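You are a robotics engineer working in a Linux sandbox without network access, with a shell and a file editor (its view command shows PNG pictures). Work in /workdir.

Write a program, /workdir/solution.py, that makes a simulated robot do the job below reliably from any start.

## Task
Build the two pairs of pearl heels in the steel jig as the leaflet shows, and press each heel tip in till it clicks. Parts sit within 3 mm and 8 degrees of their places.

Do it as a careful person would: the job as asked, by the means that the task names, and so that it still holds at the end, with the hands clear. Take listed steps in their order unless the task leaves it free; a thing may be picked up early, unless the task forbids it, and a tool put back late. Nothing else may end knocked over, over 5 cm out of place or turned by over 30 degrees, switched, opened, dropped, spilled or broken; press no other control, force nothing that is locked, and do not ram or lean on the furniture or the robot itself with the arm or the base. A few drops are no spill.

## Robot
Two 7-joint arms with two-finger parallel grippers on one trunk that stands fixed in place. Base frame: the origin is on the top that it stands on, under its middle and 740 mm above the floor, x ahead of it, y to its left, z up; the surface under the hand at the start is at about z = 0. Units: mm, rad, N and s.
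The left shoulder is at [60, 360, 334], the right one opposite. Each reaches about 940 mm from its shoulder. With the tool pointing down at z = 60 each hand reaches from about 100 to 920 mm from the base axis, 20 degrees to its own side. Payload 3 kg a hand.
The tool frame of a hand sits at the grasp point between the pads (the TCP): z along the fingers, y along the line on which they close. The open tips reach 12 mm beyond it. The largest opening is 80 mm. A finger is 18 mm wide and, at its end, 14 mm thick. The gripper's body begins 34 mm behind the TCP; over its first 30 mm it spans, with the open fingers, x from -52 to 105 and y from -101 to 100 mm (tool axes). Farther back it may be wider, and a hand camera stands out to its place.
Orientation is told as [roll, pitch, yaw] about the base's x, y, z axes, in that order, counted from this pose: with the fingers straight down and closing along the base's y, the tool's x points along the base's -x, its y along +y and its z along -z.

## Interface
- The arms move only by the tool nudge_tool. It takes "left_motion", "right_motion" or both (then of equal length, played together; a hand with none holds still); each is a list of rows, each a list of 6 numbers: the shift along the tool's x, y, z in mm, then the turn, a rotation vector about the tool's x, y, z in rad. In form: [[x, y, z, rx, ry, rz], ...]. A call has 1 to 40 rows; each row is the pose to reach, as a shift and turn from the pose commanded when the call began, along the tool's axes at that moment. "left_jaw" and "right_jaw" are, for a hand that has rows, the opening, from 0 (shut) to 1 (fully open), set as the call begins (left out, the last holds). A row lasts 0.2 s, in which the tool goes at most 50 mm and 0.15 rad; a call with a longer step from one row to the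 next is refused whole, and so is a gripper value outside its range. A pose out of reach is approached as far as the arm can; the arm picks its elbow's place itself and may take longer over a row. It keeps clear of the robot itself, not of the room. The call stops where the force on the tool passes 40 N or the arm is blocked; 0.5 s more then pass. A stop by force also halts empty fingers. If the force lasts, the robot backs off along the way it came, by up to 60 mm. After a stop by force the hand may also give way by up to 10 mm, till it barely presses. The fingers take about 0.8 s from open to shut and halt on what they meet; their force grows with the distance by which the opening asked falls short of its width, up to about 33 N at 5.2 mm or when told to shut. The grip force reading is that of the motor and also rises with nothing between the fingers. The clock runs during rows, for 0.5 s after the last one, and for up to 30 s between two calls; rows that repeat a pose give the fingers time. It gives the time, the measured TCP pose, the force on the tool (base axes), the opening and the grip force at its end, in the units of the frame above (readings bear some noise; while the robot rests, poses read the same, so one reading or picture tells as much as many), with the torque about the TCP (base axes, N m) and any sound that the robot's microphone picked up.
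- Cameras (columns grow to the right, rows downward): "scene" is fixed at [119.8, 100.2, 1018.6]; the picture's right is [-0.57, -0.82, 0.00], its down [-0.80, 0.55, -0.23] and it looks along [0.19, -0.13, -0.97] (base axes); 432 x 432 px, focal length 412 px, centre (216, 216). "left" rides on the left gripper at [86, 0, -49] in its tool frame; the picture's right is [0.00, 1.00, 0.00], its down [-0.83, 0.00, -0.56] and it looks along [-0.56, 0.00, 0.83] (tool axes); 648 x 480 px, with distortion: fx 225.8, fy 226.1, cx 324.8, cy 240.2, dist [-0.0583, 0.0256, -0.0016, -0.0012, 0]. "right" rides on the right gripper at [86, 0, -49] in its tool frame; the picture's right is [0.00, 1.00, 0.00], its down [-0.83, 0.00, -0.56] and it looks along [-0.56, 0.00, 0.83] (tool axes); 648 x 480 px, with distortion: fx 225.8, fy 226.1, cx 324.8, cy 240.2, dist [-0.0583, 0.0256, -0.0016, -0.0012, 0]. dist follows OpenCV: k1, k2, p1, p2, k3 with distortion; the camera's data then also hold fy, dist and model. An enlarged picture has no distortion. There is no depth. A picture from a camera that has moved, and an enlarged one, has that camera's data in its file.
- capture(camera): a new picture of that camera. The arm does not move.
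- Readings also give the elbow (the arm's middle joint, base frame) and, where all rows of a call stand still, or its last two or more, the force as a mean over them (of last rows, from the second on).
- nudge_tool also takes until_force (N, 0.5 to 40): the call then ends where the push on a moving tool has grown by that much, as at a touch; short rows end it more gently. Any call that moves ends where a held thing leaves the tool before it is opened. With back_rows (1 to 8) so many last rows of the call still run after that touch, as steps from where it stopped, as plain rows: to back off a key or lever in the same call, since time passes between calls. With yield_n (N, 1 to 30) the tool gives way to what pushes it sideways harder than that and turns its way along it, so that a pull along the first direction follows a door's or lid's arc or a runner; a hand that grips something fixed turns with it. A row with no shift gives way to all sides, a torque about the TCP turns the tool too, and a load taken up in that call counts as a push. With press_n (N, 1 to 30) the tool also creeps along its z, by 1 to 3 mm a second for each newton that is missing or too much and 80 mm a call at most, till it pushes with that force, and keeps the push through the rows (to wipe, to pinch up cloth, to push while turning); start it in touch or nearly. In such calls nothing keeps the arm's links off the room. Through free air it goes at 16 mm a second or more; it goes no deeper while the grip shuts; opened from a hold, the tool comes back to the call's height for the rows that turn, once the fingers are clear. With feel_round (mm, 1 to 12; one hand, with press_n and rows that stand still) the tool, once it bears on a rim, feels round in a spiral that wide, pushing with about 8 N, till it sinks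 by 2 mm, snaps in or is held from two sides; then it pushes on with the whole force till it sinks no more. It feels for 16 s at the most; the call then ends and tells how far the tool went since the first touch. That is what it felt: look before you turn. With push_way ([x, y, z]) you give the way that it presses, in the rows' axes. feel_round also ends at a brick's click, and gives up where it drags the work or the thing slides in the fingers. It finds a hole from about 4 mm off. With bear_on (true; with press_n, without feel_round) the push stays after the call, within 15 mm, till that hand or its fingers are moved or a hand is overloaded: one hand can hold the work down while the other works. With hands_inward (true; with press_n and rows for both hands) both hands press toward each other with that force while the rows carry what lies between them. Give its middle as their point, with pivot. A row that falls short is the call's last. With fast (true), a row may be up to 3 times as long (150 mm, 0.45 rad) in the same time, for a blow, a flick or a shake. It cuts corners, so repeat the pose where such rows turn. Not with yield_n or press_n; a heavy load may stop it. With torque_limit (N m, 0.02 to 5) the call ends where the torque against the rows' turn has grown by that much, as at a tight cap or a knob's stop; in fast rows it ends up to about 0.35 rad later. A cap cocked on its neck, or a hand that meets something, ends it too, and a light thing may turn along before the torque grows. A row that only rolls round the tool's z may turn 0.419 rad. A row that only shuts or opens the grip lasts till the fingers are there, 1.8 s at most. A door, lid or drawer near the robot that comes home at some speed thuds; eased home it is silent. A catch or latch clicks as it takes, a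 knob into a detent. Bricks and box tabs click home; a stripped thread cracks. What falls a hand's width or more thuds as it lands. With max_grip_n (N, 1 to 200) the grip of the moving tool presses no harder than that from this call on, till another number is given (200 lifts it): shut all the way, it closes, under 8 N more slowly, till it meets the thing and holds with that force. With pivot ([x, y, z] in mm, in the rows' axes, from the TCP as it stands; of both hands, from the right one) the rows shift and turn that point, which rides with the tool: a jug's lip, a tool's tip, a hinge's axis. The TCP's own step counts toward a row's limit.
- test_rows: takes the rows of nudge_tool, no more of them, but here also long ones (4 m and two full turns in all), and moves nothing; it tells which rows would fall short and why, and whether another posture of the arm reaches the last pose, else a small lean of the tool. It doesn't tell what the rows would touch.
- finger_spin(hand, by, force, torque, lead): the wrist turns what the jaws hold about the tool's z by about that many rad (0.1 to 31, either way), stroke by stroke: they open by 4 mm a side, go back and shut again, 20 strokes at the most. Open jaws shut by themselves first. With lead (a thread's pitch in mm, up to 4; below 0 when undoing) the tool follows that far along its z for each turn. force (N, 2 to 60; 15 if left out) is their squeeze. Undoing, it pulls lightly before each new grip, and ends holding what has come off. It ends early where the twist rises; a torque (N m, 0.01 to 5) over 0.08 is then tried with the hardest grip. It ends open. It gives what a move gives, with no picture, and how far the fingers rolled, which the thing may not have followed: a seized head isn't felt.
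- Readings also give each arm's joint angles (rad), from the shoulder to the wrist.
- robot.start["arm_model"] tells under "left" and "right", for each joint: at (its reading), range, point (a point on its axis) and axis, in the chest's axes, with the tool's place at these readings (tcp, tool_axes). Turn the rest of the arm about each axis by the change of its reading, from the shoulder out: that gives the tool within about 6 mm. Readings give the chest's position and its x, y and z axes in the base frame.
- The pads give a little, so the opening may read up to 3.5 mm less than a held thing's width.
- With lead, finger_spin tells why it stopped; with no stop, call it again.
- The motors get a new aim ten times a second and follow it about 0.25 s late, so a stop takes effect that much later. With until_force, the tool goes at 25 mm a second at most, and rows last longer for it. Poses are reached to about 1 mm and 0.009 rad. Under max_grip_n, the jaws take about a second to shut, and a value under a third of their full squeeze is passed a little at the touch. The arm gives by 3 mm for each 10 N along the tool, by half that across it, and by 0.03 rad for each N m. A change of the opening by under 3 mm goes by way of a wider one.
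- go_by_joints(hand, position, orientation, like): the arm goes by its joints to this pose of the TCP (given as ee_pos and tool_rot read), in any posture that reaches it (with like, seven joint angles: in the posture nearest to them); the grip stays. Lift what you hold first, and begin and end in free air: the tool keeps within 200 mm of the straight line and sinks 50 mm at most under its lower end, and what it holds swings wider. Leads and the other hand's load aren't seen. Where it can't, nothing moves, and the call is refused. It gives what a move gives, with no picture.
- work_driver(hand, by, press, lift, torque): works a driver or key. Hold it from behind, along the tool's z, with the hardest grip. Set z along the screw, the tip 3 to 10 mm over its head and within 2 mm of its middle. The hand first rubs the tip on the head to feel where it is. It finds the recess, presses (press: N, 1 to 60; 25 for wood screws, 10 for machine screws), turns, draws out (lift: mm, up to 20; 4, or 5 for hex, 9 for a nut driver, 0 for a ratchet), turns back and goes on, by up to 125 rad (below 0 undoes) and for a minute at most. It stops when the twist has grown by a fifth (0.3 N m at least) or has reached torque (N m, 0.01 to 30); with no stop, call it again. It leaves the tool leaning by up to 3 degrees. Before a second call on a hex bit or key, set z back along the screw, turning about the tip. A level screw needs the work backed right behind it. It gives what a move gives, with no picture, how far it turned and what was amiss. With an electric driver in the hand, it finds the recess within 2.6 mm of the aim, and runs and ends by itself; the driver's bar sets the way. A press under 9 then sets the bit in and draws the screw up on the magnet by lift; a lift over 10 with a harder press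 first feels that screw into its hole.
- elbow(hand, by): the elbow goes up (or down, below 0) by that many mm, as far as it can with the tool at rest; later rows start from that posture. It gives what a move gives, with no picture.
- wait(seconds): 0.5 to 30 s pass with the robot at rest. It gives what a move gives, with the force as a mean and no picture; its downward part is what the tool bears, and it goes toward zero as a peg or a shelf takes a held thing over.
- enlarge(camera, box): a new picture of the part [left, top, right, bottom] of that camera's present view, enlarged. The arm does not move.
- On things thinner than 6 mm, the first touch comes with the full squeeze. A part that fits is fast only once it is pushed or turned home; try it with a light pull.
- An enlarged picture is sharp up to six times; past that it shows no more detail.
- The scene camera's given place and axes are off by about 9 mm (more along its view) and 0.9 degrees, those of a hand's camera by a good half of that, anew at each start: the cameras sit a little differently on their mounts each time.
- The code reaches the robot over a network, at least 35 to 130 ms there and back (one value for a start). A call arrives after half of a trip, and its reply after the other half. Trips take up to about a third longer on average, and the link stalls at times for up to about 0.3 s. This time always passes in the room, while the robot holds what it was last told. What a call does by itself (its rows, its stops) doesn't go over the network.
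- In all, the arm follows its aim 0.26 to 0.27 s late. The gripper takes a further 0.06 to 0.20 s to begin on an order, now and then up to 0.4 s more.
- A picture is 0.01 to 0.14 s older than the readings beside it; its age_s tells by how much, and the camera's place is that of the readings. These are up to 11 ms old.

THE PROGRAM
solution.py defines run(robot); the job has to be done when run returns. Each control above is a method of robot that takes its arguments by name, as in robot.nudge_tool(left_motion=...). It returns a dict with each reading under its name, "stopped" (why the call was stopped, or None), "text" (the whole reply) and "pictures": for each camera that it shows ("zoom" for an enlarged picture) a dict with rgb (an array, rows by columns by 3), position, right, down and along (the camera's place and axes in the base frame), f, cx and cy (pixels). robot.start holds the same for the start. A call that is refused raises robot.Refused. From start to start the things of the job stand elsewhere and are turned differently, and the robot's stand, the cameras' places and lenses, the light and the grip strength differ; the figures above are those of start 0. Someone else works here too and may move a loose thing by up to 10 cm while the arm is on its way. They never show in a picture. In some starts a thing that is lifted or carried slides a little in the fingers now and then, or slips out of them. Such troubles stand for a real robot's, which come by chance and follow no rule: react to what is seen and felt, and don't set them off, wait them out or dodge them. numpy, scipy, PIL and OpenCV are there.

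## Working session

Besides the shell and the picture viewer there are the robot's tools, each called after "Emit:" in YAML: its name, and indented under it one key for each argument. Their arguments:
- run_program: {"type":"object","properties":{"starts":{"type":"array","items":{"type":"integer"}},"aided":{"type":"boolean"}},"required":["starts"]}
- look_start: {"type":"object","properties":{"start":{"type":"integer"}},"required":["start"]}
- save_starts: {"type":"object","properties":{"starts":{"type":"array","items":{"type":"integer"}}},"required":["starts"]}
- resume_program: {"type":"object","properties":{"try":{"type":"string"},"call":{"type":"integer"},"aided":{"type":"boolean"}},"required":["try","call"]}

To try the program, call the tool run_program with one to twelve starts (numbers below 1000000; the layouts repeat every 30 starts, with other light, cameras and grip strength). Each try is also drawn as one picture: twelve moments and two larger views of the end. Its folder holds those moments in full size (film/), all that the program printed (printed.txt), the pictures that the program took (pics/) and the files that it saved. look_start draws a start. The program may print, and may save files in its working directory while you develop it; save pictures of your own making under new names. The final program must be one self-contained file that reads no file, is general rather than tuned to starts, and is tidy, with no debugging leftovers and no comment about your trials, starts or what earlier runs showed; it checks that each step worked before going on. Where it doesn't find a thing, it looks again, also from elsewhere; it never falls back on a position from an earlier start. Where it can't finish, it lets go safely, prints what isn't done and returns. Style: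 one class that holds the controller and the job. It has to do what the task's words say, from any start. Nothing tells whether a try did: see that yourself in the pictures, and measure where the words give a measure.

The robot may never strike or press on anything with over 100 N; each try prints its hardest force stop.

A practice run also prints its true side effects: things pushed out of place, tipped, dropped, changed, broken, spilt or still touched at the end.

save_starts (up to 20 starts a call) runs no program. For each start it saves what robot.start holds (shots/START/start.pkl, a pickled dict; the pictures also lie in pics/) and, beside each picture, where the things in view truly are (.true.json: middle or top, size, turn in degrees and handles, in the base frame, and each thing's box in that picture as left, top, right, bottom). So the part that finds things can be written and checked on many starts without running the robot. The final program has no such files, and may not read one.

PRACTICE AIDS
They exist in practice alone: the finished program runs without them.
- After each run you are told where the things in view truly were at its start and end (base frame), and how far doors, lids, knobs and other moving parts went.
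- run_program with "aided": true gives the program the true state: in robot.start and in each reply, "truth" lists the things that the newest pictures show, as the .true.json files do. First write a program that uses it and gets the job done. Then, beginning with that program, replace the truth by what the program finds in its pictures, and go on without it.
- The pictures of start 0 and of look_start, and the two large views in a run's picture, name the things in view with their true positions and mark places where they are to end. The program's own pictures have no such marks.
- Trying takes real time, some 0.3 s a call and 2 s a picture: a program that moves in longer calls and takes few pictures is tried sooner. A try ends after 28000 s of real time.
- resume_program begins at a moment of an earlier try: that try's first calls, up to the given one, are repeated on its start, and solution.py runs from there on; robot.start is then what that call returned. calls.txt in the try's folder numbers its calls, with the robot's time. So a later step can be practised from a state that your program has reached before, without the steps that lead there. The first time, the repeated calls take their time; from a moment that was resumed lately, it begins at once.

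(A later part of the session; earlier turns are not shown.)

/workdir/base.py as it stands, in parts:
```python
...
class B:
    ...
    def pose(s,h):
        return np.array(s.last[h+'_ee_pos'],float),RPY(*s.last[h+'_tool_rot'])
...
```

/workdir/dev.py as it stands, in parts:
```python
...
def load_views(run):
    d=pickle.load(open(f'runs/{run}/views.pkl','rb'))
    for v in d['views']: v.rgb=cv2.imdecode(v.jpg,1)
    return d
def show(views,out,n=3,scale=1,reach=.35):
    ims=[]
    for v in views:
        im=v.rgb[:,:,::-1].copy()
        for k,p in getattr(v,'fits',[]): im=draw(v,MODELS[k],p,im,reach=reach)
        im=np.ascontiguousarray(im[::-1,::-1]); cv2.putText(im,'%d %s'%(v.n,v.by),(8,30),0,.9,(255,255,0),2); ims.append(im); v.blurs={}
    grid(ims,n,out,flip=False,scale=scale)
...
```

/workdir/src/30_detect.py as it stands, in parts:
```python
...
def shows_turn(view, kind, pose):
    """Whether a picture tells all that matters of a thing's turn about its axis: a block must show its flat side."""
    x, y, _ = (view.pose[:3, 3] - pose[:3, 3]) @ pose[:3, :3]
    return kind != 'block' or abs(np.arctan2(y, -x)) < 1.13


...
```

```bash
cd /workdir && cat src/30_detect.py
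```

```text
# ---------------------------------------------------------------- finding the parts

def ground_height(supports, points):
    """The height of the table, or of the highest of these level boxes, under each point."""
    heights = np.zeros(len(points))
    for solid in supports:
        inside = (abs((points - solid.pose[:3, 3]) @ solid.pose[:3, :2]) < solid.half[:2]).all(1)
        heights = np.maximum(heights, inside * (solid.pose[2, 3] + solid.half[2]))
    return heights


def resting_height(kind, axes):
    """How high a part's origin lies over a level support, for each direction of its axis."""
    z, r = np.transpose(SHAPES[kind].outer)
    rise = axes[:, 2:]
    return (r * np.sqrt(np.maximum(1 - rise ** 2, 0)) - z * rise).max(1)


def resting(kind, supports, slack):
    """A prior for fit(): the part rests on the supports, to within `slack` mm."""
    def equations(poses):
        rows = np.zeros((len(poses), 1, 6))
        rows[:, 0, 2] = 1 / slack
        height = ground_height(supports, poses[:, :3, 3]) + resting_height(kind, poses[:, :3, 2])
        return rows, (height - poses[:, 2, 3])[:, None] / slack
    return equations


def upright(kind, supports, slack):
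    """A prior for fit(): the part stands on the supports, to within `slack` mm."""
    def equations(poses):
        rows = np.zeros((len(poses), 3, 6))
        rows[:, 0, 2], rows[:, 1, 3], rows[:, 2, 4] = 1 / slack, 1 / 0.002, 1 / 0.002
        height = ground_height(supports, poses[:, :3, 3]) - SHAPES[kind].bottom
        return rows, np.c_[(height - poses[:, 2, 3]) / slack, np.cross(poses[:, :3, 2], UP)[:, :2] / 0.002]
    return equations


def middle_of(kind, pose):
    return pose[..., :3, 3] + pose[..., :3, 2] * (SHAPES[kind].middle if kind in SHAPES else 0)


def pixel_scale(view, point):
    """Pixels for each mm at a point."""
    return view.f / np.linalg.norm(point - view.pose[:3, 3])


def edge_field(view, point, blur):
    """For each pixel, twice the direction of the edges within about `blur` mm, weighted by their clarity."""
    scale = pixel_scale(view, point)
    image, sigma = smoothed(view, 0.3 * scale)
    across, down = (cv2.Sobel(image, cv2.CV_32F, *order) * sigma / 4 for order in ((1, 0), (0, 1)))
    xx, yy, xy = dot(across, across), dot(down, down), dot(across, down)
    return cv2.GaussianBlur(np.stack([xx - yy, 2 * xy], -1) / (xx + yy + 20)[..., None], (0, 0), blur * scale)


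def edge_weights(view, points, across):
    """Twice the direction in which a contour is crossed in the picture, to be matched with edge_field()."""
    way = unit(project(view, points + 0.1 * across) - project(view, points))
    return np.c_[way[:, 0] ** 2 - way[:, 1] ** 2, 2 * way[:, 0] * way[:, 1]]


def support(view, kind, pose, blur):
    """How well the picture's edges follow a thing's contour: about 0 by chance, 1 at best."""
    found = measure(view, MODELS[kind], pose[None], blur)
    edges = sample(edge_field(view, pose[:3, 3], blur), project(view, found.points))
    return dot(edges, edge_weights(view, found.points, found.across)) @ found.length / max(found.length.sum(), 1)


def likely_poses(view, kind, axes, places, supports, spacing, count):
    """The poses, out of a part resting with each of the axes at each of the places, that meet the most edges."""
    centre, middle = places.mean(0), SHAPES[kind].middle
    field = edge_field(view, centre, 0.45 * spacing)
    heights = resting_height(kind, axes)[:, None] * UP
    poses = frame(centre * (1, 1, 0) + heights - middle * axes * (1, 1, 0), [swing(UP, axis) for axis in axes])
    shifts = (places - centre) * (1, 1, 0) + ground_height(supports, places)[:, None] * UP
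    points, across, seen, _, length = MODELS[kind](np.einsum('hji,hj->hi', poses[:, :3, :3], view.pose[:3, 3] - poses[:, :3, 3]))
    scores = np.zeros((len(axes), len(places)))
    for k, pose in enumerate(poses):
        some = np.flatnonzero(seen[k])[::1 + int(spacing > 2)]
        contour = carry(pose, points[k, some])
        weights = edge_weights(view, contour, across[k, some] @ pose[:3, :3].T) * length[some, None]
        local, moves = (contour - view.pose[:3, 3]) @ view.pose[:3, :3], shifts @ view.pose[:3, :3]
        local = local.astype(np.float32) + moves.astype(np.float32)[:, None]
        edges = sample(field, local[..., :2] * (np.float32(view.f) / local[..., 2:]) + view.centre.astype(np.float32))
        scores[k] = edges.reshape(len(places), -1) @ weights.ravel() / np.sqrt(length[some].sum())
    axis, place = np.unravel_index(np.argsort(-scores, None)[:40 * count], scores.shape)
    marks = np.c_[places[place, :2], axes[axis] * SHAPES[kind].top * 0.7]
    chosen = []
    for k, mark in enumerate(marks):
        if len(chosen) < count and (not chosen or np.linalg.norm(marks[chosen] - mark, axis=1).min() > 1.5 * spacing):
            chosen.append(k)
    return shifted(poses[axis[chosen]], shifts[place[chosen]])


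def places_round(point, radius, spacing):
    steps = np.arange(-(radius // spacing), radius // spacing + 1) * spacing
    x, y = (one.ravel() for one in np.meshgrid(steps, steps))
    return (point + np.c_[x, y, 0 * x])[np.hypot(x, y) <= radius]


def best_fit(views, kind, starts, prior, reaches=(2.5, 1.8, 1.2, 0.8, 0.6)):
    """The best of many start poses, drawn onto the pictures; the poorer ones are dropped on the way."""
    poses = np.array(starts).reshape(-1, 4, 4)
    for count, reach in enumerate(reaches):
        if kind == 'block' and count == len(reaches) - 3:
            poses = (poses[:2, None] @ spins(36)).reshape(-1, 4, 4)
        poses, explained, share = fit(views, MODELS[kind], poses, [reach] * 2, prior)
        order = np.argsort(-explained * share)[:max(len(poses) // 2, 4)]
        poses, explained, share = poses[order], explained[order], share[order]
    return Record(kind=kind, pose=poses[0], share=share[0], merit=explained[0] * share[0] / len(views))


def refine(view, model, starts, prior, reaches=(3, 2) + FINE):
    """The best of a few start poses that are near the truth, drawn onto a picture, and the share that it explains."""
    poses, explained, share = fit([view], model, starts, np.repeat(reaches, 2), prior)
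    best = np.argmax(explained * share)
    return poses[best], share[best]


def tilted_axes(kind):
    """The directions that a resting part's axis may have."""
    bands = {'block': ((1200, 0.9, 1), (250, -0.5, 0.2)), 'ring': ((150, 0.6, 1),), 'pearl': ((300, 0, 1),),
             'tip': ((200, 0.95, 1), (400, -0.07, 0.07), (200, 0.07, 0.6), (200, -1, -0.97))}[kind]
    spheres = [(sphere_directions(count), low, high) for count, low, high in bands]
    return np.vstack([axes[(axes[:, 2] > low) & (axes[:, 2] < high)] for axes, low, high in spheres])


def outline_mask(view, solids, grow):
    """The pixels that the solids cover, each grown by `grow` mm."""
    mask = np.zeros(view.rgb.shape[:2], np.uint8)
    around = np.arange(16) * np.pi / 8
    for solid in solids:
        section = np.c_[np.cos(around), np.sin(around)] if solid.round else np.array([(1, 1), (1, -1), (-1, -1), (-1, 1)])
        corners = carry(solid.pose, np.vstack([np.c_[section, np.full(len(section), z)] for z in (-1, 1)]) * (solid.half + grow))
        pixels = np.clip(project(view, corners), -2e4, 2e4)
        cv2.fillConvexPoly(mask, cv2.convexHull(pixels.astype(np.int32)), 1)
    return mask > 0


def busy_spots(view, jig, known):
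    """Pixels round which the picture has edges that the mat, the table and the known solids don't account for."""
    rows, columns = view.rgb.shape[:2]
    grid = np.stack(np.meshgrid(np.arange(columns), np.arange(rows)), -1)
    ground = on_level(view, grid, MAT_TOP)
    scale = view.f / np.linalg.norm(ground[rows // 2, columns // 2] - view.pose[:3, 3])
    image, sigma = smoothed(view, 0.7 * scale)
    slopes = np.stack([cv2.Sobel(image, cv2.CV_32F, *order) for order in ((1, 0), (0, 1))], -1) * sigma / 4
    power = (slopes ** 2).mean(2).sum(-1)
    local = (ground - jig[:3, 3]) @ jig[:3, :3]
    outside = (abs(local[..., :2]) - MAT_HALF).max(-1)
    table = (on_level(view, grid, 0) - jig[:3, 3]) @ jig[:3, :3]
    border = (outside > -8.5) & ((abs(table[..., :2]) - MAT_HALF).max(-1) < 6)
    bench = (local[..., 0] > -345) & (local[..., 0] < 300) & (abs(local[..., 1]) < 560)
    clear = unhidden(view, ground[::4, ::4].reshape(-1, 3)).reshape(ground[::4, ::4].shape[:2])
    clear = cv2.resize(cv2.erode(clear.astype(np.uint8), np.ones((5, 5))), (columns, rows)) > 0
    busy = power ** 2 / (power ** 2 + 3.0 ** 4) * (bench & clear & ~border & ~outline_mask(view, known, 2.5))
    busy = cv2.GaussianBlur(busy.astype(np.float32), (0, 0), 8 * scale)
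    peaks = (busy > 0.09) & (busy == cv2.dilate(busy, np.ones((int(14 * scale) | 1,) * 2)))
    return grid[peaks][np.argsort(-busy[peaks])]


def surface_colours(view, found):
    """Colours all over a part's body, as colour_features() gives them."""
    z, r = np.transpose(SHAPES[found.kind].outer)
    body = z[r > 5]
    heights, around = np.meshgrid(np.linspace(body[0], min(body[-1], 20), 12) * 0.85, np.arange(24) * np.pi / 12)
    radii = 0.85 * np.minimum(np.interp(heights, z, r), SHAPES[found.kind].flat)
    points = carry(found.pose, np.stack([radii * np.cos(around), radii * np.sin(around), heights], -1).reshape(-1, 3))
    return colour_features(sample(view.rgb, project(view, points[unhidden(view, points)]))).reshape(-1, 3)


def straightness(view, found):
    """How far the edges under a fitted contour all run one way: 0 for a circle, 1 for a line."""
    edges = measure(view, MODELS[found.kind], found.pose[None], 0.4)
    weights = edges.length * edges.clarity
    return np.linalg.norm(weights @ edge_weights(view, edges.points, edges.across)) / max(weights.sum(), 1e-6)


def believable(view, found, solids):
    """Whether a fitted part shows enough of its contour, little green within it, and has room to be there."""
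    colours, balls = surface_colours(view, found), balls_of(found.kind)
    found.trust = (found.share + support(view, found.kind, found.pose, 0.3)) / 2
    return (found.trust > 0.33 and len(colours) > 100 and found.merit > 2.8 * width_of(found.kind) * found.share ** 2
            and np.mean(colours[:, 1] > 0.155) < 0.25 + 2 * max(found.trust - SURE, 0) and straightness(view, found) < 0.8
            and room_gaps(solids, carry(found.pose[None], balls[:, :3]), balls[:, 3])[0] > -4.5)


def identify(view, point, radius, kinds, supports, solids):
    """The part within `radius` of a point that best explains the picture, or None."""
    found = [best_fit([view], kind, likely_poses(view, kind, UP[None], places_round(point, radius, 1.5), supports, 1.5, 4),
                      upright(kind, supports, 0.5)) for kind in kinds]
    found = [one for one in found if believable(view, one, solids)]
    best = max(found, key=lambda one: one.merit, default=None)
    if best is None or best.share < 0.62:
        for kind in kinds:
            starts = likely_poses(view, kind, tilted_axes(kind), places_round(point, radius, 2.5), supports, 2.5, 16)
            one = best_fit([view], kind, starts, resting(kind, supports, 3))
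            found += [one] * int(believable(view, one, solids))
            one.merit /= 1.15
    return max(found, key=lambda one: one.merit, default=None)


def shows_turn(view, kind, pose):
    """Whether a picture tells all that matters of a thing's turn about its axis: a block must show its flat side."""
    x, y, _ = (view.pose[:3, 3] - pose[:3, 3]) @ pose[:3, :3]
    return kind != 'block' or abs(np.arctan2(y, -x)) < 1.13


def refit(views, thing):
    """A part's pose from close pictures; it is taken to stand upright unless a lean fits clearly better."""
    free = best_fit(views, thing.kind, thing.pose, resting(thing.kind, thing.supports, 3), FINE)
    start = frame(free.pose[:3, 3], swing(free.pose[:3, 2], UP) @ free.pose[:3, :3])
    standing = best_fit(views, thing.kind, start, upright(thing.kind, thing.supports, 1), FINE)
    pose = (standing if 1.15 * standing.merit > free.merit else free).pose
    return pose if shows_turn(views[-1], thing.kind, thing.pose) else spun_toward(pose, thing.pose[:3, 1])


def mat_colour(views):
    colours = np.concatenate([colour_features(view.rgb[::4, ::4]).reshape(-1, 3) for view in views])
    return np.median(colours[colours[:, 1] > 0.13], 0)


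def colour_of(view, found, mat):
    """The name of a part's colour, judged against that of the mat."""
    brightness, green, blue = np.median(surface_colours(view, found), 0) - mat * (1, 0, 1)
    return {'block': 'pink' if green < -0.12 else 'silver', 'ring': 'gold' if blue < -0.42 else 'silver',
            'pearl': 'white' if brightness - 2 * blue > 0.33 else 'grey', 'tip': 'black'}[found.kind]


def fit_keeper(view, starts, rough, reaches, doubt):
    """The lying keeper in a picture, or None. It is taken to be level unless a lean fits `doubt` times better."""
    flat = frame(rough[:3, 3], swing(rough[:3, 2], UP) @ rough[:3, :3])
    level, leaning = (best_fit([view], 'keeper', starts, held_near(near, 10, lean), reaches) for near, lean in ((flat, 0.001), (rough, 0.1)))
    found = level if doubt * level.merit > leaning.merit else leaning
    return found if found.share > 0.3 else None


def locate_keeper(view, jig):
    """The keeper, fitted to the largest blue patch in front of the leaflet, or None."""
    corner, pixel = jig[:2, 3] - (200, 400), 2.0
    image, valid = top_view(view, corner, (385, 800), pixel, 27)
    blue = cv2.morphologyEx((valid & (colour_features(image)[..., 2] > 0.35)).astype(np.uint8), cv2.MORPH_OPEN, np.ones((2, 2)))
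    _, labels, stats, _ = cv2.connectedComponentsWithStats(blue)
    areas = stats[1:, cv2.CC_STAT_AREA] * pixel ** 2
    if not len(areas) or areas.max() < 4000:
        return None
    cells = np.argwhere(labels == 1 + areas.argmax()) * pixel + corner
    along = np.linalg.eigh(np.cov(cells.T))[1][:, 1]
    axes = turn(UP * (np.arctan2(*(along * np.sign(along @ jig[:2, 1]))[::-1]) - np.pi / 2))
    local = cells @ axes[:2, :2]
    rough = frame(axes @ np.r_[(local.min(0) + local.max(0)) / 2, 25], axes)
    sight = unit(view.pose[:3, 3] - rough[:3, 3])
    starts = [shifted(rough, sight * rise + axes[:, 1] * y) for rise in (-12, 0, 12) for y in (-4, 0, 4)]
    return fit_keeper(view, starts, rough, (5, 3, 2, 1.2, 0.8), 2.5)
```

```bash
cd /workdir && cat src/20_contour.py; cat w/spy.py w/e2.py
```

```text
# ---------------------------------------------------------------- contour models
# A model maps eye positions (h, 3), given in the thing's frame, to its contour: points (h, n, 3),
# unit directions across the contour, a mask of those in sight, and for each point its polarity
# (+1 brighter along that direction, -1 darker, 0 either) and the length of contour it stands for.

def edge_points(eye, points, outward, low, high, fillet, crease):
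    """Contour along a level edge between two faces whose normals rise by `low` and `high` degrees."""
    sight = unit(eye[:, None] - points)
    n0, n1 = (outward * np.cos(a)[..., None] + UP * np.sin(a)[..., None] for a in np.radians([low, high]))
    f0, f1 = dot(n0, sight), dot(n1, sight)
    outline = (f0 > 0) != (f1 > 0)
    across = unit(np.cross(np.cross(UP, outward), sight))
    sense = np.where(outline, dot(across, n0 + n1), dot(across, n1 - n0))
    across = across * np.sign(sense)[..., None]
    points = points + fillet[..., None] * np.where(outline[..., None], across, unit(n0 + n1))
    return points, across, outline | (crease & (f0 > 0))


def rim_contour(shape, eye):
    rims = np.array(shape.rims, float)
    counts = np.clip((rims[:, 0] + rims[:, 2]) * 3, 16, 54).astype(int)
    r, z, fillet, low, high, crease, polarity = np.repeat(rims, counts, 0).T
    azimuth = np.concatenate([(np.arange(n) + 0.5) * 2 * np.pi / n for n in counts])
    outward = np.c_[np.cos(azimuth), np.sin(azimuth), 0 * azimuth]
    points = outward * r[:, None] + UP * z[:, None]
    length = 2 * np.pi * (r + fillet) / np.repeat(counts, counts)
    cut = points[:, 0] < fillet - shape.flat
    points[cut, 0], outward[cut] = fillet[cut] - shape.flat, (-1, 0, 0)
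    return edge_points(eye, points, outward, low, high, fillet, crease > 0) + (polarity, length)


def flank_contour(shape, eye):
    """Where the line of sight grazes the smooth sides of a turned part."""
    r, z, rise, length = np.repeat(np.array(shape.flanks, float), 2, 0).T
    rise, side = np.radians(rise), np.resize([1, -1], len(r))
    reach = np.maximum(np.hypot(eye[:, :1], eye[:, 1:2]), 1e-6)
    cosine = (r - np.tan(rise) * (eye[:, 2:] - z)) / reach
    azimuth = np.arctan2(eye[:, 1:2], eye[:, :1]) + side * np.arccos(np.clip(cosine, -1, 1))
    outward = np.stack([np.cos(azimuth), np.sin(azimuth), 0 * azimuth], -1)
    points = outward * r[:, None] + UP * z[:, None]
    across = outward * np.cos(rise)[:, None] + UP * np.sin(rise)[:, None]
    seen = (abs(cosine) < 1) & ((r < 0.7 * shape.flat) | (outward[..., 0] > -0.6))
    return points, across, seen, 0 * r, length


def ball_contour(shape, eye, count=48):
    sight = unit(eye)[:, None]
    first = unit(np.cross(sight, [0.6, 0.48, 0.64]))
    around = (np.arange(count) * 2 * np.pi / count)[:, None]
    sine = (shape.ball / np.linalg.norm(eye, axis=1))[:, None, None]
    across = (first * np.cos(around) + np.cross(sight, first) * np.sin(around)) * np.sqrt(1 - sine ** 2) + sight * sine
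    points = across * shape.ball
    seen = abs(points[..., 2]) < shape.outer[-1][0] - 0.3
    return points, across, seen, np.zeros(count), np.full(count, 2 * np.pi * shape.ball / count)


def join_contours(pieces):
    return tuple(np.concatenate([piece[k] for piece in pieces], 1 if k < 3 else 0) for k in range(5))


def within(shape, points):
    """Which points lie in the material of a turned part."""
    r, z = np.hypot(points[..., 0], points[..., 1]), points[..., 2]
    return ((r < np.interp(z, *np.transpose(shape.outer), left=0, right=0) - 0.15)
            & (r > np.interp(z, *np.transpose(shape.bore)) + 0.15) & (points[..., 0] > 0.2 - shape.flat))


def part_contour(shape, eye):
    pieces = [rim_contour(shape, eye)]
    if shape.flanks:
        pieces.append(flank_contour(shape, eye))
    if shape.ball:
        pieces.append(ball_contour(shape, eye))
    points, across, seen, polarity, length = join_contours(pieces)
    start = points[seen]
    rays = start[:, None] + unit(eye[np.nonzero(seen)[0]] - start)[:, None] * RAY_STEPS[:, None]
    seen[seen] = ~within(shape, rays).any(1)
    return points, across, seen, polarity, length


# ---------------------------------------------------------------- fitting models to pictures

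def camera_pose(picture):
    axes = np.c_[picture['right'], picture['down'], picture['along']]
    return frame(picture['position'], Rotation.from_matrix(axes).as_matrix())


def make_view(picture, pose, tool=None, opening=WIDE_OPEN):
    return Record(rgb=np.asarray(picture['rgb']), f=picture['f'], centre=np.array([picture['cx'], picture['cy']]) - 0.5,
                  pose=pose, tool=tool, screens=hand_screens(opening), blurs={})


def project(view, points):
    local = (points - view.pose[:3, 3]) @ view.pose[:3, :3]
    return view.centre + view.f * local[..., :2] / np.maximum(local[..., 2:], 1e-3)


def sight_lines(view, pixels):
    pixels = (np.asarray(pixels, float) - view.centre) / view.f
    return unit(np.concatenate([pixels, np.ones_like(pixels[..., :1])], -1) @ view.pose[:3, :3].T)


def on_level(view, pixels, height):
    """Where the lines of sight through these pixels meet the level plane at that height."""
    lines = sight_lines(view, pixels)
    return view.pose[:3, 3] + lines * (height - view.pose[2, 3]) / np.minimum(lines[..., 2:], -1e-3)


def in_picture(view, pixels, margin=3):
    rows, columns = view.rgb.shape[:2]
    return ((pixels > margin) & (pixels < (columns - 1 - margin, rows - 1 - margin))).all(-1)


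def sample(image, pixels):
    """Interpolated values of an image at pixels of any shape (..., 2)."""
    flat = pixels.reshape(-1, 2).astype(np.float32)
    padded = np.zeros((len(flat) // 1024 + 1, 1024, 2), np.float32)
    padded.reshape(-1, 2)[:len(flat)] = flat
    values = cv2.remap(image, padded, None, cv2.INTER_LINEAR, borderMode=cv2.BORDER_REPLICATE)
    return values.reshape((-1,) + image.shape[2:])[:len(flat)].reshape(pixels.shape[:-1] + image.shape[2:])


def smoothed(view, sigma):
    """The picture blurred by about sigma pixels, on a scale on which shade hides no contrast."""
    level = int(np.clip(round(2 * np.log2(max(sigma, 0.1))), 0, 8))
    if level not in view.blurs:
        tone = 50 * np.log(view.rgb.astype(np.float32) + 45)
        view.blurs[level] = cv2.GaussianBlur(tone, (0, 0), 2 ** (level / 2))
    return view.blurs[level], 2 ** (level / 2)


def unhidden(view, points):
    """Which points are in the picture and not behind the fingers or the hand."""
    pixels = project(view, points)
    clear = in_picture(view, pixels) & ((points - view.pose[:3, 3]) @ view.pose[:3, 2] > 10)
    if view.tool is not None:
        to_tool = inverse(view.tool)
        eye = carry(to_tool, view.pose[None, :3, 3])[0]
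        span = carry(to_tool, points) - eye
        span[abs(span) < 1e-9] = 1e-9
        for low, high in view.screens:
            a, b = (low - eye) / span, (high - eye) / span
            enter, leave = np.minimum(a, b).max(-1), np.maximum(a, b).min(-1)
            clear &= (enter > leave) | (enter > 1) | (leave < 0)
    return clear


def find_edges(view, points, across, polarity, reach):
    """For each contour point: how far (mm) the likeliest edge within reach lies, and how clear it is (0 to 1)."""
    pixels = project(view, points)
    stride = project(view, points + 0.1 * across) * 10 - pixels * 10
    scale = np.median(np.linalg.norm(stride, axis=1))
    step = max(reach / 5, 0.6 / scale)
    image, sigma = smoothed(view, 0.8 * step * scale)
    offsets = np.arange(-7, 8) * step
    profile = sample(image, pixels[:, None] + stride[:, None] * offsets[:, None])
    slope = (profile[:, 2:] - profile[:, :-2]) * max(1, sigma / (step * scale))
    bright = slope.mean(2)
    power = np.sqrt(bright ** 2 + 2 * ((slope - bright[..., None]) ** 2).sum(2))
    power = np.where(polarity[:, None] * bright < 0, 0.15 * power, power)
    before, here, after = power[:, :-2], power[:, 1:-1], power[:, 2:]
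    merit = ((here >= before) & (here >= after)) * here / (here + 12) * np.exp(-0.5 * (np.arange(-5, 6) / 3.5) ** 2)
    row, best = np.arange(len(points)), merit.argmax(1)
    before, here, after = before[row, best], here[row, best], after[row, best]
    offset = (best - 5 + np.clip(0.5 * (before - after) / np.minimum(before - 2 * here + after, -1e-6), -.5, .5)) * step
    along = unit(stride[:, ::-1] * (1, -1)) * sigma * 1.5
    ends = sample(image, (pixels + stride * offset[:, None])[:, None] + np.stack([along, -along], 1))
    here = np.maximum(here - 0.7 * abs((ends[:, 0] - ends[:, 1]).mean(1)), 0)
    return offset, (merit[row, best] > 0) * here ** 2 / (here ** 2 + 2.5 ** 2)


def measure(view, model, poses, reach):
    """Compare a model at several poses with one picture. One row for each contour point in sight."""
    eye = np.einsum('hji,hj->hi', poses[:, :3, :3], view.pose[:3, 3] - poses[:, :3, 3])
    points, across, seen, polarity, length = model(eye)
    points, across = carry(poses, points), across @ np.swapaxes(poses[:, :3, :3], 1, 2)
    seen[seen] = unhidden(view, points[seen])
    owner, index = np.nonzero(seen)
    points, across = points[seen], across[seen]
    offset, clarity = find_edges(view, points, across, polarity[index], reach) if len(owner) else np.zeros((2, 0))
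    return Record(owner=owner, index=index, points=points, across=across, offset=offset, clarity=clarity,
                  length=length[index])


def fit(views, model, poses, reaches, prior=None):
    """Draw each pose onto the edges of the pictures, searching `reaches` mm in turn.

    prior(poses) gives further equations: rows (h, k, 6) on shift and turn, and their right sides (h, k).
    Returns the poses, the length of contour that each explains, and the share that this is of all in sight.
    """
    poses = np.array(poses, float).reshape(-1, 4, 4)
    count = len(poses)
    for reach in reaches:
        found = [measure(view, model, poses, reach) for view in views]
        owner, points, across, offset, clarity, length = (
            np.concatenate([getattr(f, name) for f in found])
            for name in ('owner', 'points', 'across', 'offset', 'clarity', 'length'))
        rows = np.c_[across, np.cross(points - poses[owner, :3, 3], across)]
        gather = sparse.csr_matrix((np.ones(len(owner)), (owner, np.arange(len(owner)))), (count, len(owner)))
        base = np.tile(np.diag([0.05] * 3 + [8.0] * 3) / reach ** 2, (count, 1, 1))
        pull = np.zeros((count, 6))
        if prior:
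            extra, wanted = prior(poses)
            base += np.swapaxes(extra, 1, 2) @ extra
            pull += np.einsum('hki,hk->hi', extra, wanted)
        squares = (rows[:, :, None] * rows[:, None]).reshape(-1, 36)
        miss = offset
        for spread in (0.6 * reach, 0.35 * reach, 0.25 * reach):
            weight = clarity / (1 + (miss / spread) ** 2) ** 2 / (0.08 + 0.4 * reach) ** 2
            normal = base + (gather @ (squares * weight[:, None])).reshape(-1, 6, 6)
            step = np.linalg.solve(normal, (pull + gather @ (rows * (weight * offset)[:, None]))[..., None])[..., 0]
            miss = offset - dot(rows, step[owner])
        poses = frame(poses[:, :3, 3] + step[:, :3], turn(step[:, 3:]) @ poses[:, :3, :3])
    explained = gather @ (length * clarity * np.exp(-0.5 * (miss / (0.06 + 0.25 * reach)) ** 2))
    return poses, explained, explained / np.maximum(gather @ length, 1e-6)


import pickle, time, io, sys, base64, zlib, traceback
np.set_printoptions(precision=2, suppress=True, linewidth=200)
LOGF = open('log.txt', 'w')
def log(*a): print(*a, file=LOGF, flush=True)
class Spy:
    def __init__(s, robot, n=0):
        s.r, s.start, s.Refused, s.n, s.truth, s.all = robot, robot.start, robot.Refused, n, None, {}
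    def __getattr__(s, name):
        def call(**kw):
            s.n += 1
            try: r = getattr(s.r, name)(**kw)
            except s.r.Refused as e:
                log(s.n, name, 'REFUSED', e, {k: (np.round(v, 3).tolist() if k != 'hand' else v) for k, v in kw.items() if 'motion' not in k}); raise
            s.truth = r.get('truth')
            if name == 'test_rows' and 'short' in r['text']: log(s.n, r['text'])
            if name in ('go_by_joints', 'nudge_tool', 'wait'):
                h = kw.get('hand') or ('left' if 'left_motion' in kw else 'right')
                extra = {k: v for k, v in r.items() if k not in ('t', 'text', 'pictures', 'stopped', 'truth') and not k.startswith(('left', 'right', 'chest', 'stopped'))}
                log(' ', s.n, name[:2], h[0], 't', round(r['t']), r[h + '_ee_pos'], r[h + '_tool_rot'], 'F', r[h + '_contact_force'], 'w', r[h + '_width'], r[h + '_finger_force'],
                    {k: (round(v, 2) if isinstance(v, float) else v) for k, v in kw.items() if 'motion' not in k and k not in ('hand', 'position', 'orientation', 'like', 'push_way')} or '', (r['stopped'] or '').replace('the force on the tool changed by as much as was asked', 'FORCE').split(';')[0], extra or '')
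            return r
        return call
def slim(v):
    return Record(**{**vars(v), 'blurs': {}})
VIEWS = []
_look = HeelBuilder.look
def look_and_keep(self, hand, point, radius):
    for old in VIEWS[-6:-5]: pack(old)
    v = _look(self, hand, point, radius); v.n = self.robot.n; v.by = sys._getframe(1).f_code.co_name; v.point = np.array(point)
    v.truth = self.robot.truth; v.held = self.held and (self.held.kind, self.held.grip.copy()); VIEWS.append(v)
    return v
HeelBuilder.look = look_and_keep
def pack(v):
    k = [i for i, w in enumerate(VIEWS) if w is v][0]; v.blurs = {}
    if v.rgb is None: return
    w = slim(v); w.jpg = cv2.imencode('.jpg', v.rgb, [cv2.IMWRITE_JPEG_QUALITY, 95, cv2.IMWRITE_JPEG_SAMPLING_FACTOR, cv2.IMWRITE_JPEG_SAMPLING_FACTOR_444])[1]; w.rgb = None; VIEWS[k] = w
def save_views(b):
    for v in list(VIEWS): pack(v)
    pickle.dump(dict(views=VIEWS, jig=b.jig, mount=b.mount), open('views.pkl', 'wb'))
STATES = {}
def checkpoint(b, tag):
    for t in b.things: t.view = None
    d = {k: v for k, v in vars(b).items() if k not in ('robot', 'reading')}
    d['lens'] = {h: {**l, 'rgb': np.zeros((480, 648, 0))} for h, l in b.lens.items()}
    d['reading'] = {k: v for k, v in b.reading.items() if k not in ('pictures', 'truth', 'arm_model')}
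    STATES[b.robot.n] = pickle.dumps(d); pickle.dump(STATES, open('states.pkl', 'wb'))
    log('== CHECKPOINT', b.robot.n, tag, 'cpu %.0f' % time.process_time())
def builder(robot):
    if RESUME is None: return HeelBuilder(Spy(robot))
    b = HeelBuilder.__new__(HeelBuilder); vars(b).update(pickle.loads(zlib.decompress(base64.b64decode(RESUME[1])))); b.robot = Spy(robot, RESUME[0])
    return b
RESUME = None
_ready = HeelBuilder.get_ready
def get_ready(b):
    if b.jig is None:
        _ready(b)
        for t in b.things: log(t.kind, t.colour, t.pose[:3, 3], t.pose[:3, 2], '%.2f' % t.trust)
        checkpoint(b, 'ready')
HeelBuilder.get_ready = get_ready
_carry_out = HeelBuilder.carry_out
def carry_out(b, step):
    if not step.done:
        _carry_out(b, step); checkpoint(b, 'done %d' % b.steps.index(step) if 0 else 'done'); save_views(b) if 0 else None
HeelBuilder.carry_out = carry_out
def run(robot):
    b = builder(robot)
    try:
        b.build()
    except Exception:
        log(traceback.format_exc()); print(traceback.format_exc()[-300:])
    checkpoint(b, 'end'); save_views(b)
```

```bash
cd /workdir && cat w/show.py; cat dev.py | head -60; grep -v '^  ' runs/024_start7/log.txt | cut -c1-220 | sed -n 15,110p
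```

```text
from dev import *
import sys
d=load_views(sys.argv[1]); a,b=int(sys.argv[2]),int(sys.argv[3])
V=[v for v in d['views'] if a<=v.n<=b and (len(sys.argv)<6 or v.by in sys.argv[5].split(','))]
sc=float(sys.argv[4]) if len(sys.argv)>4 else .8
show(V,'v/a.png',int(2.5/sc),sc)
import glob,pickle
exec(''.join(open(f).read() for f in sorted(glob.glob('/workdir/src/*.py'))))
M0=turn([-0.4688,-0.4677,1.5205])
def oldview(z,p,R,off=(-4.32,.49,6.34),rv=(-.0025,.0015,.0042)):
    tool=frame(p,R)
    return Record(rgb=z['rgb'],f=z['f'],centre=np.array([z['cx'],z['cy']])-.5,pose=tool@frame(np.array([86,0,-49.])+off,M0@turn(rv)),tool=None,screens=[],blurs={})
def draw(view,model,pose,im=None,S=1,reach=.3):
    if im is None: im=cv2.resize(view.rgb[:,:,::-1],None,fx=S,fy=S,interpolation=cv2.INTER_CUBIC)
    m=measure(view,model,pose[None],reach)
    for (u,v),o,c in zip((project(view,m.points)+.5)*S-.5,m.offset,m.clarity):
        cv2.circle(im,(int(round(u*16)),int(round(v*16))),22,(0,255,0) if c>.4 and abs(o)<.5*reach else (0,0,255),-1,cv2.LINE_AA,4)
    return im
def grid(ims,n,out,flip=True,scale=1):
    H=max(i.shape[0] for i in ims);W=max(i.shape[1] for i in ims)
    ims=[cv2.copyMakeBorder(np.ascontiguousarray(i[::-1,::-1] if flip else i),0,H-i.shape[0],0,W-i.shape[1],0) for i in ims]
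    while len(ims)%n: ims.append(np.zeros_like(ims[0]))
    im=np.vstack([np.hstack(ims[i:i+n]) for i in range(0,len(ims),n)])
    cv2.imwrite(out,im if scale==1 else cv2.resize(im,None,fx=scale,fy=scale,interpolation=cv2.INTER_AREA))
def load_survey(run):
    d=pickle.load(open(run+'/log.pkl','rb')); S=[v for k,h,v,t in d['log'] if k=='survey']; T={}
    for k,h,v,t in d['log']:
        if t:
            for cam in (t.values() if isinstance(t,dict) else [t]):
                for x in (cam['things'] if isinstance(cam,dict) else cam): T[(x['name'],tuple(x['centre']))]=x
    return d['jig'],S,list(T.values())
def solid_lines(view,solids,im):
    for s in solids:
        m=outline_mask(view,[s],0).astype(np.uint8)
        cv2.drawContours(im,cv2.findContours(m,cv2.RETR_LIST,cv2.CHAIN_APPROX_NONE)[0],-1,(0,255,255),1)
    return im
ARMS=[Record(base=np.array([60.,y,0])) for y in (360,-360)]
KIND={'heel block':'block','crystal ring':'ring','pearl':'pearl','heel tip':'tip','keeper plate':'keeper','heel leaflet':'leaflet'}
def kind_of(name): return [v for k,v in KIND.items() if k in name][:1] and [v for k,v in KIND.items() if k in name][0] or name
def load_views(run):
    d=pickle.load(open(f'runs/{run}/views.pkl','rb'))
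    for v in d['views']: v.rgb=cv2.imdecode(v.jpg,1)
    return d
def show(views,out,n=3,scale=1,reach=.35):
    ims=[]
    for v in views:
        im=v.rgb[:,:,::-1].copy()
        for k,p in getattr(v,'fits',[]): im=draw(v,MODELS[k],p,im,reach=reach)
        im=np.ascontiguousarray(im[::-1,::-1]); cv2.putText(im,'%d %s'%(v.n,v.by),(8,30),0,.9,(255,255,0),2); ims.append(im); v.blurs={}
    grid(ims,n,out,flip=False,scale=scale)
def log(*a): print(*a)
def state(run,n=None):
    S=pickle.load(open(f'runs/{run}/states.pkl','rb')); b=HeelBuilder.__new__(HeelBuilder); vars(b).update(pickle.loads(S[n or max(S)])); return b
np.set_printoptions(precision=2,suppress=True,linewidth=200)
def checkpoint(*a): pass
_state=state
def state(run,n=None):
    b=_state(run,n); st=pickle.load(open('shots/0/start.pkl','rb'))
    for h in HANDS:
        new=make_arm(st['arm_model'][h],frame(st['chest position'],np.transpose(st['chest axes'])))
        b.arms[h]=new
    b.barred={h:[] for h in HANDS}; return b
_state2=state
def state(run,n=None):
    b=_state2(run,n); b.columns=np.vstack([np.c_[arm.centre, arm.radius][arm.link == 0] for arm in b.arms.values()])
    for t in b.things: t.turn_known=True
block silver [318.8  337.52   8.89] [-0. -0.  1.] 0.75
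block pink [243.96 320.24   9.19] [-0. -0.  1.] 0.76
pearl white [394.41 208.69  21.87] [-0.  0.  1.] 0.80
tip black [207.19 377.53  26.38] [ 0. -0.  1.] 0.76
pearl grey [305.82 222.    21.99] [-0. -0.  1.] 0.63
ring gold [175.08 246.24   9.89] [-0.54  0.01  0.84] 0.70
tip black [187.2  197.38  26.34] [ 0. -0.  1.] 0.80
== CHECKPOINT 76 ready cpu 86
take block pink trust 0.75 sup 0.47 [ 285.84 -309.82   29.34] [-0.12 -0.05 -0.44] [-0.01 -0.01  1.  ] cost 2.15 True
at [ 0.51  0.2  -0.5 ]
== CHECKPOINT 96 taken cpu 115
load block share 0.79 [-0.06 -0.06 48.37] d [ 0.48 -0.04 -0.23] turn [ 0.7   5.9  13.66]
load block share 0.72 [-0.04 -0.04 48.35] d [ 0.02  0.02 -0.02] turn [-0.93  0.31 -4.13]
base jig share 0.70 [0.34 0.11 0.11]
peck block 0 [-0.19 -0.37 -2.85]
in [-0.19 -0.37 -0.45]
placed block share 0.64 [ 0.1  -0.15 -0.51] lean 0.011
== CHECKPOINT 115 done cpu 115
take block pink trust 0.73 sup 0.44 [243.7  321.13  28.86] [-0.12  0.06  0.15] [0. 0. 1.] cost 2.50 True
at [0.34 0.82 0.2 ]
== CHECKPOINT 137 taken cpu 133
load block share 0.76 [-10.9    0.08  47.71] d [ 0.24  0.16 -0.02] turn [-3.82  6.93 12.22]
load block share 0.76 [-10.88   0.09  47.76] d [0.01 0.02 0.05] turn [ 1.1   1.26 -8.21]
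base jig share 0.57 [ 0.01  0.08 -0.29]
peck block 0 [ 0.01 -0.47 -3.07]
in [ 0.01 -0.47 -0.67]
placed block share 0.64 [ 0.17 -0.35 -1.11] lean 0.008
== CHECKPOINT 156 done cpu 134
take block silver trust 0.70 sup 0.50 [318.86 338.11  29.06] [0.16 0.11 0.23] [-0. -0.  1.] cost 1.96 True
at [-0.52  0.09  0.31]
== CHECKPOINT 174 taken cpu 152
load block share 0.61 [ 0.47  0.25 49.47] d [0.38 0.22 0.16] turn [ 2.1  10.54 -0.02]
load block share 0.60 [ 0.52  0.27 49.44] d [ 0.05  0.01 -0.03] turn [ 0.16 -0.65 -0.  ]
base jig share 0.45 [ 0.17 -0.05 -0.31]
peck block 0 [0.06 0.13 1.18]
peck block 1 [-0.13  0.11  0.98]
peck block 2 [-0.13  0.01  0.98]
peck block 3 [0.47 0.65 1.08]
peck block 4 [-0.21 -0.04  1.08]
peck block 5 [ 0.41 -0.32  0.78]
peck block 6 [-0.3   1.27  0.98]
peck block 7 [-0.17 -0.97  0.98]
peck block 8 [0.84 0.   0.68]
peck block 9 [-0.46  1.14  0.98]
peck block 10 [ 0.08 -0.98  0.78]
peck block 11 [0.11 0.95 0.68]
peck block 12 [-0.31 -0.68  0.78]
peck block 13 [ 0.59 -0.28  0.98]
peck block 14 [-0.67  1.87  1.08]
peck block 15 [-0.38 -1.45  0.78]
load block share 0.57 [-0.2   0.48 48.67] d [-0.73  0.21 -0.77] turn [ -4.16 -13.92   0.03]
base jig share 0.46 [-0.03 -0.18 -0.19]
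peck block 0 [0.54 0.1  0.93]
peck block 1 [-0.66  0.7   1.03]
peck block 2 [ 0.59 -0.21  0.73]
peck block 3 [0.04 0.4  0.83]
peck block 4 [-0.73  0.03  0.93]
peck block 5 [ 0.59 -0.71  0.63]
peck block 6 [0.17 1.23 0.83]
peck block 7 [-0.53 -1.    0.83]
peck block 8 [1.22 0.52 0.83]
peck block 9 [-1.2   0.83  1.03]
peck block 10 [-0.03 -1.4   0.73]
peck block 11 [0.14 0.82 0.63]
peck block 12 [-0.63 -0.48  0.83]
peck block 13 [ 1.47 -0.48  0.73]
peck block 14 [-0.53  1.09  0.63]
peck block 15 [-0.46 -1.04  0.73]
SETBACK the block does not go in
take block silver trust 0.69 sup 0.45 [348.65 325.8   29.05] [ 0.11 -0.25  0.32] [-0.  0.  1.] cost 1.94 True
at [ 0.07  0.35 -0.47]
== CHECKPOINT 258 taken cpu 174
load block share 0.74 [ 0.31  0.2  48.81] d [0.32 0.18 0.28] turn [  1.94   9.16 -87.12]
load block share 0.74 [ 0.34  0.21 48.82] d [0.02 0.01 0.  ] turn [ 0.2   1.32 -2.92]
base jig share 0.61 [-0.1   0.52  0.04]
peck block 0 [ 0.07 -0.45 -2.75]
in [ 0.07 -0.45 -0.35]
placed block share 0.65 [-0.05  0.13 -0.89] lean 0.007
== CHECKPOINT 277 done cpu 175
take block silver trust 0.67 sup 0.46 [ 425.77 -208.64   29.05] [-0.18 -0.    0.13] [0.01 0.   1.  ] cost 2.12 True
at [-0.03 -0.27 -0.58]
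== CHECKPOINT 296 taken cpu 191
load block share 0.65 [ 0.45  0.14 48.51] d [0.23 0.22 0.1 ] turn [ -1.87   7.55 -88.48]
load block share 0.66 [ 0.38  0.18 48.57] d [-0.07  0.03  0.06] turn [-0.56  1.01 12.13]
base jig share 0.43 [ 0.02  0.48 -0.22]
peck block 0 [ 0.11 -0.02 -0.24]
peck block 1 [-0.22  0.85 -0.14]
peck block 2 [-0.06 -0.08 -2.44]
in [-0.06 -0.08 -0.04]
placed block share 0.69 [-0.23  0.22 -0.75] lean 0.009
== CHECKPOINT 317 done cpu 191
keeper [114.61  -0.05  24.97] [-0.07 -0.13 -3.02] 0.626157232140094
at [0.47 0.3  0.24]
keeper [98.   -0.27 24.86] [-0.2  -0.08 -1.95] 0.5760155935725427
keeper plan 3.607330363840392 58 [97.04 -0.27 30.5 ] [ 0.09 -0.   -1.  ]
keeper [97.65 -0.2  25.26] [ 0.1  -0.05  0.11] 0.5051826137015907
```

```bash
cd /workdir && export OMP_NUM_THREADS=1 OPENBLAS_NUM_THREADS=1 && cat src/00_head.py && grep -n "block" src/25_models.py && cat > w/t1.py <<'E'
from dev import *
d=load_views('024_start7')
V=[v for v in d['views'] if (157<=v.n<=178 or 240<=v.n<=262 or 278<=v.n<=300) and getattr(v,'fits',None) and v.fits[0][0]=='block']
for v in V: print(v.n,v.by, shows_turn(v,'block',v.fits[0][1]), np.degrees(np.arctan2(*((v.pose[:3,3]-v.fits[0][1][:3,3])@v.fits[0][1][:3,:3]*(-1,1,1))[1::-1])))
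show(V,'v/a.png',4,.6)
E
./py w/t1.py
```

```text
"""Build two pairs of pearl heels in the steel jig, in the order of the leaflet.

Lengths are in mm. A pose is a 4 x 4 matrix in the base frame. Things are found by fitting their
contours to enlarged pictures of the hand cameras, which are first calibrated on the jig.
"""
import heapq
from functools import partial
from types import SimpleNamespace as Record

import cv2
import numpy as np
from scipy import sparse
from scipy.spatial.transform import Rotation

HANDS = ('left', 'right')
UP = np.array([0.0, 0.0, 1.0])
TOOL_DOWN = np.diag([-1.0, 1.0, -1.0])
WRIST, WIDE_OPEN, HOVER, DRAG = 207.0, 80.0, 110.0, 45.0
PARKED = np.array([0.0, -1.1, 0.0, 2.3, 0.0, 1.95, 0.0])
JOINT_WEIGHTS = np.array([1.0, 1.0, 0.8, 0.8, 0.5, 0.5, 0.35])
RAY_STEPS = np.array([0.8, 1.6, 3, 5, 7.5, 10, 14, 19, 25, 32, 40])
FINE = (1.2, 0.8, 0.5, 0.35)
SURE, ATTEMPTS, PECKS, LEAST_GAP = 0.44, 12, 16, -1.0
SURVEY_SIDES = ((0, 0, 1), (-0.1, 0, 1), (-0.3, 0.5, 1), (-0.3, -0.5, 1))
VIEW_RADIUS = {'block': 45, 'keeper': 110, 'ring': 22, 'pearl': 24, 'tip': 22}
# Where along the jig the camera aims, the hand's yaw from the arm's heading, and the side that it looks from.
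CALIBRATION_VIEWS = ((0, 0.0, (-0.6, 0, 1)), (90, 1.5, (0, 0.2, 1)), (-90, 1.0, (-0.2, 0, 1)),
                     (90, -0.5, (0.1, 0, 1)), (-90, -1.4, (0, 0.2, 1)), (0, -2.3, (-0.3, -0.2, 1)))

# The kit. The jig's frame lies on the table, under the middle of the row of pockets; y runs along the row.
MAT_TOP, POCKET_FLOOR, POCKET_RIM, POST_SHOULDER, POST_TOP = 9.0, 19.8, 22.2, 34.0, 46.0
MAT_HALF = np.array([170.0, 420.0])
POCKET_YS, POST_Y = (87.0, 29.0, -29.0, -87.0), 132.0
POCKET_RADIUS, POCKET_FLAT = 22.5, 18.3
KEEPER_HALF, KEEPER_WEB, KEEPER_EDGE, SPACER_TOP = np.array([26.0, 146.0, 4.0]), 25.0, 98.5, 21.0
SHOULDER, TUBE_TOP, PIN_LENGTH = 26.0, 60.0, 11.9
KIT = {('block', 'pink'): 2, ('block', 'silver'): 2, ('ring', 'gold'): 2, ('ring', 'silver'): 2,
       ('pearl', 'white'): 2, ('pearl', 'grey'): 2, ('tip', 'black'): 4}

# Turned parts, with z along the axis. outer, bore: (z, radius). flat: how far from the axis the -x side is cut.
# rims: (radius, z, fillet, rise of the two faces' normals, shows as a crease, polarity).
# flanks: (radius, z, rise of the normal, length). grip: the stretch of the axis that the pads take hold of.
# floor: the fingers stay above this z. righting: up to this lean of the grip, setting the part down rights it.
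SHAPES = {
    'block': Record(
        flat=17.6, ball=0, righting=1.5, width=8.0, grip=(37.0, 55.0), floor=29.0, bottom=0.0, top=60.0, middle=20.0,
        outer=[(0, 21.4), (8, 21.1), (12, 18), (16, 15.2), (20, 13.3), (25.9, 11.7), (26, 4), (60, 3.8)],
        bore=[(50, -1), (57, 1.6), (60, 2.5)],
        rims=[(21.7, 0.2, 0.2, -90, 0, 0, 0), (18.1, 6.6, 3.8, 0, 40, 0, 0), (12.0, 25.9, 0, 15, 90, 1, 0),
              (3.45, 60.1, 0, 35, 90, 1, 0), (2.5, 60.1, 0, 90, 150, 1, -1), (3.97, 59.2, 0, 0, 35, 0, 0)],
        flanks=[(21.9, z, 0, 2) for z in (2, 4, 6)] + [(3.97, z, 0, 2.5) for z in np.arange(28, 59, 2.5)]),
    'ring': Record(
        flat=99, ball=0, righting=2.5, width=25.0, grip=(-3.7, 3.7), floor=-3.0, bottom=-3.75, top=3.75, middle=0.0,
        outer=[(-3.7, 10), (-2.8, 12.5), (2.8, 12.5), (3.7, 10)],
        bore=[(-3.7, 5.2), (-2.9, 4.4), (2.9, 4.4), (3.7, 5.2)],
        rims=[(12.05, 2.8, 0.5, -30, 80, 0, 0), (12.05, -2.8, 0.5, -80, 30, 0, 0),
              (12.55, 3.0, 0, -90, 0, 1, 0), (12.55, -3.0, 0, 0, 90, 1, 0),
              (5.17, 3.7, 0, 90, 135, 1, 0), (4.38, 2.9, 0, 135, 180, 1, 0),
              (5.17, -3.7, 0, -90, -135, 1, 0), (4.38, -2.9, 0, -135, -180, 1, 0)],
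        flanks=[]),
    'pearl': Record(
        flat=99, ball=14.98, righting=2.5, width=30.0, grip=(-5.0, 5.0), floor=-12.0, bottom=-13.0, top=13.0, middle=0.0,
        outer=[(z, np.sqrt(15 ** 2 - z ** 2) - 0.1) for z in np.linspace(-13, 13, 15)],
        bore=[(-13, 5.2), (-12.2, 4.4), (12.2, 4.4), (13, 5.2)],
        rims=[(5.17, 13.0, 0, 90, 135, 1, 0), (4.38, 12.2, 0, 135, 180, 1, -1), (7.2, 13.0, 0, 60, 90, 0, 0),
              (5.17, -13.0, 0, -90, -135, 1, 0), (4.38, -12.2, 0, -135, -180, 1, -1), (7.2, -13.0, 0, -90, -60, 0, 0)],
        flanks=[]),
    'tip': Record(
        flat=99, ball=0, righting=2.5, width=18.0, grip=(-5.5, 5.5), floor=-9.5, bottom=-17.4, top=6.0, middle=0.0,
        outer=[(-17.4, 1.6), (-5.5, 1.6), (-5.4, 8.7), (6, 8.7)], bore=[(0, -1)],
        rims=[(7.65, 4.7, 1.3, 0, 90, 0, 0), (8.95, -1.3, 0, -1, 1, 1, -1), (8.65, -5.2, 0.3, -90, 0, 1, 0),
              (0.6, -16.4, 1.0, -90, 0, 0, 0)],
        flanks=[(8.95, z, 0, 2) for z in (-4, 0, 2, 4)] + [(1.6, z, 0, 1.5) for z in np.arange(-15.5, -6, 1.5)]),
}
python3.13: can't open file '/workdir/w/t1.py': [Errno 2] No such file or directory
```

View /workdir/v/a.png

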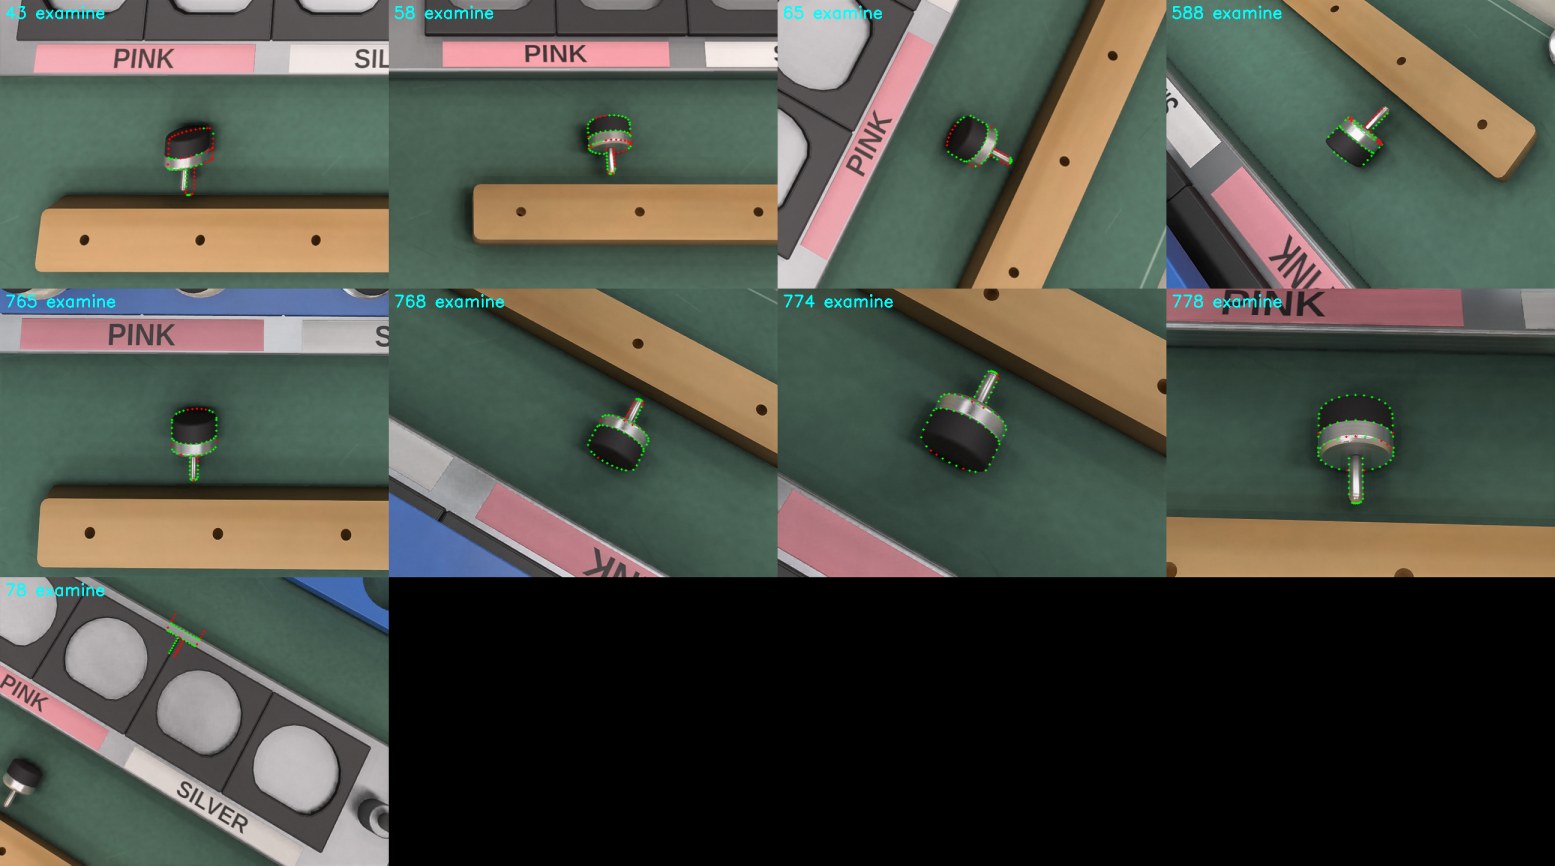

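```bash
cd /workdir && export OMP_NUM_THREADS=1 OPENBLAS_NUM_THREADS=1; cat > w/t1.py <<'E'
from dev import *
d=load_views('024_start7')
V=[v for v in d['views'] if (157<=v.n<=178 or 240<=v.n<=262 or 278<=v.n<=300) and getattr(v,'fits',None) and v.fits[0][0]=='block']
for v in V: print(v.n,v.by, shows_turn(v,'block',v.fits[0][1]), np.degrees(np.arctan2(*((v.pose[:3,3]-v.fits[0][1][:3,3])@v.fits[0][1][:3,:3]*(-1,1,1))[1::-1])))
show(V,'v/a.png',4,.7)
E
./py w/t1.py
```

```text
163 examine False -136.32609101393194
168 take False -135.67106460798735
177 study_load False -136.19946537460672
247 examine True 9.409012136303245
252 take True 8.937094363766912
261 study_load True 13.804991468446318
285 examine True 30.870316389845325
290 take True 33.76281907830281
299 study_load True 38.733658176348065
```

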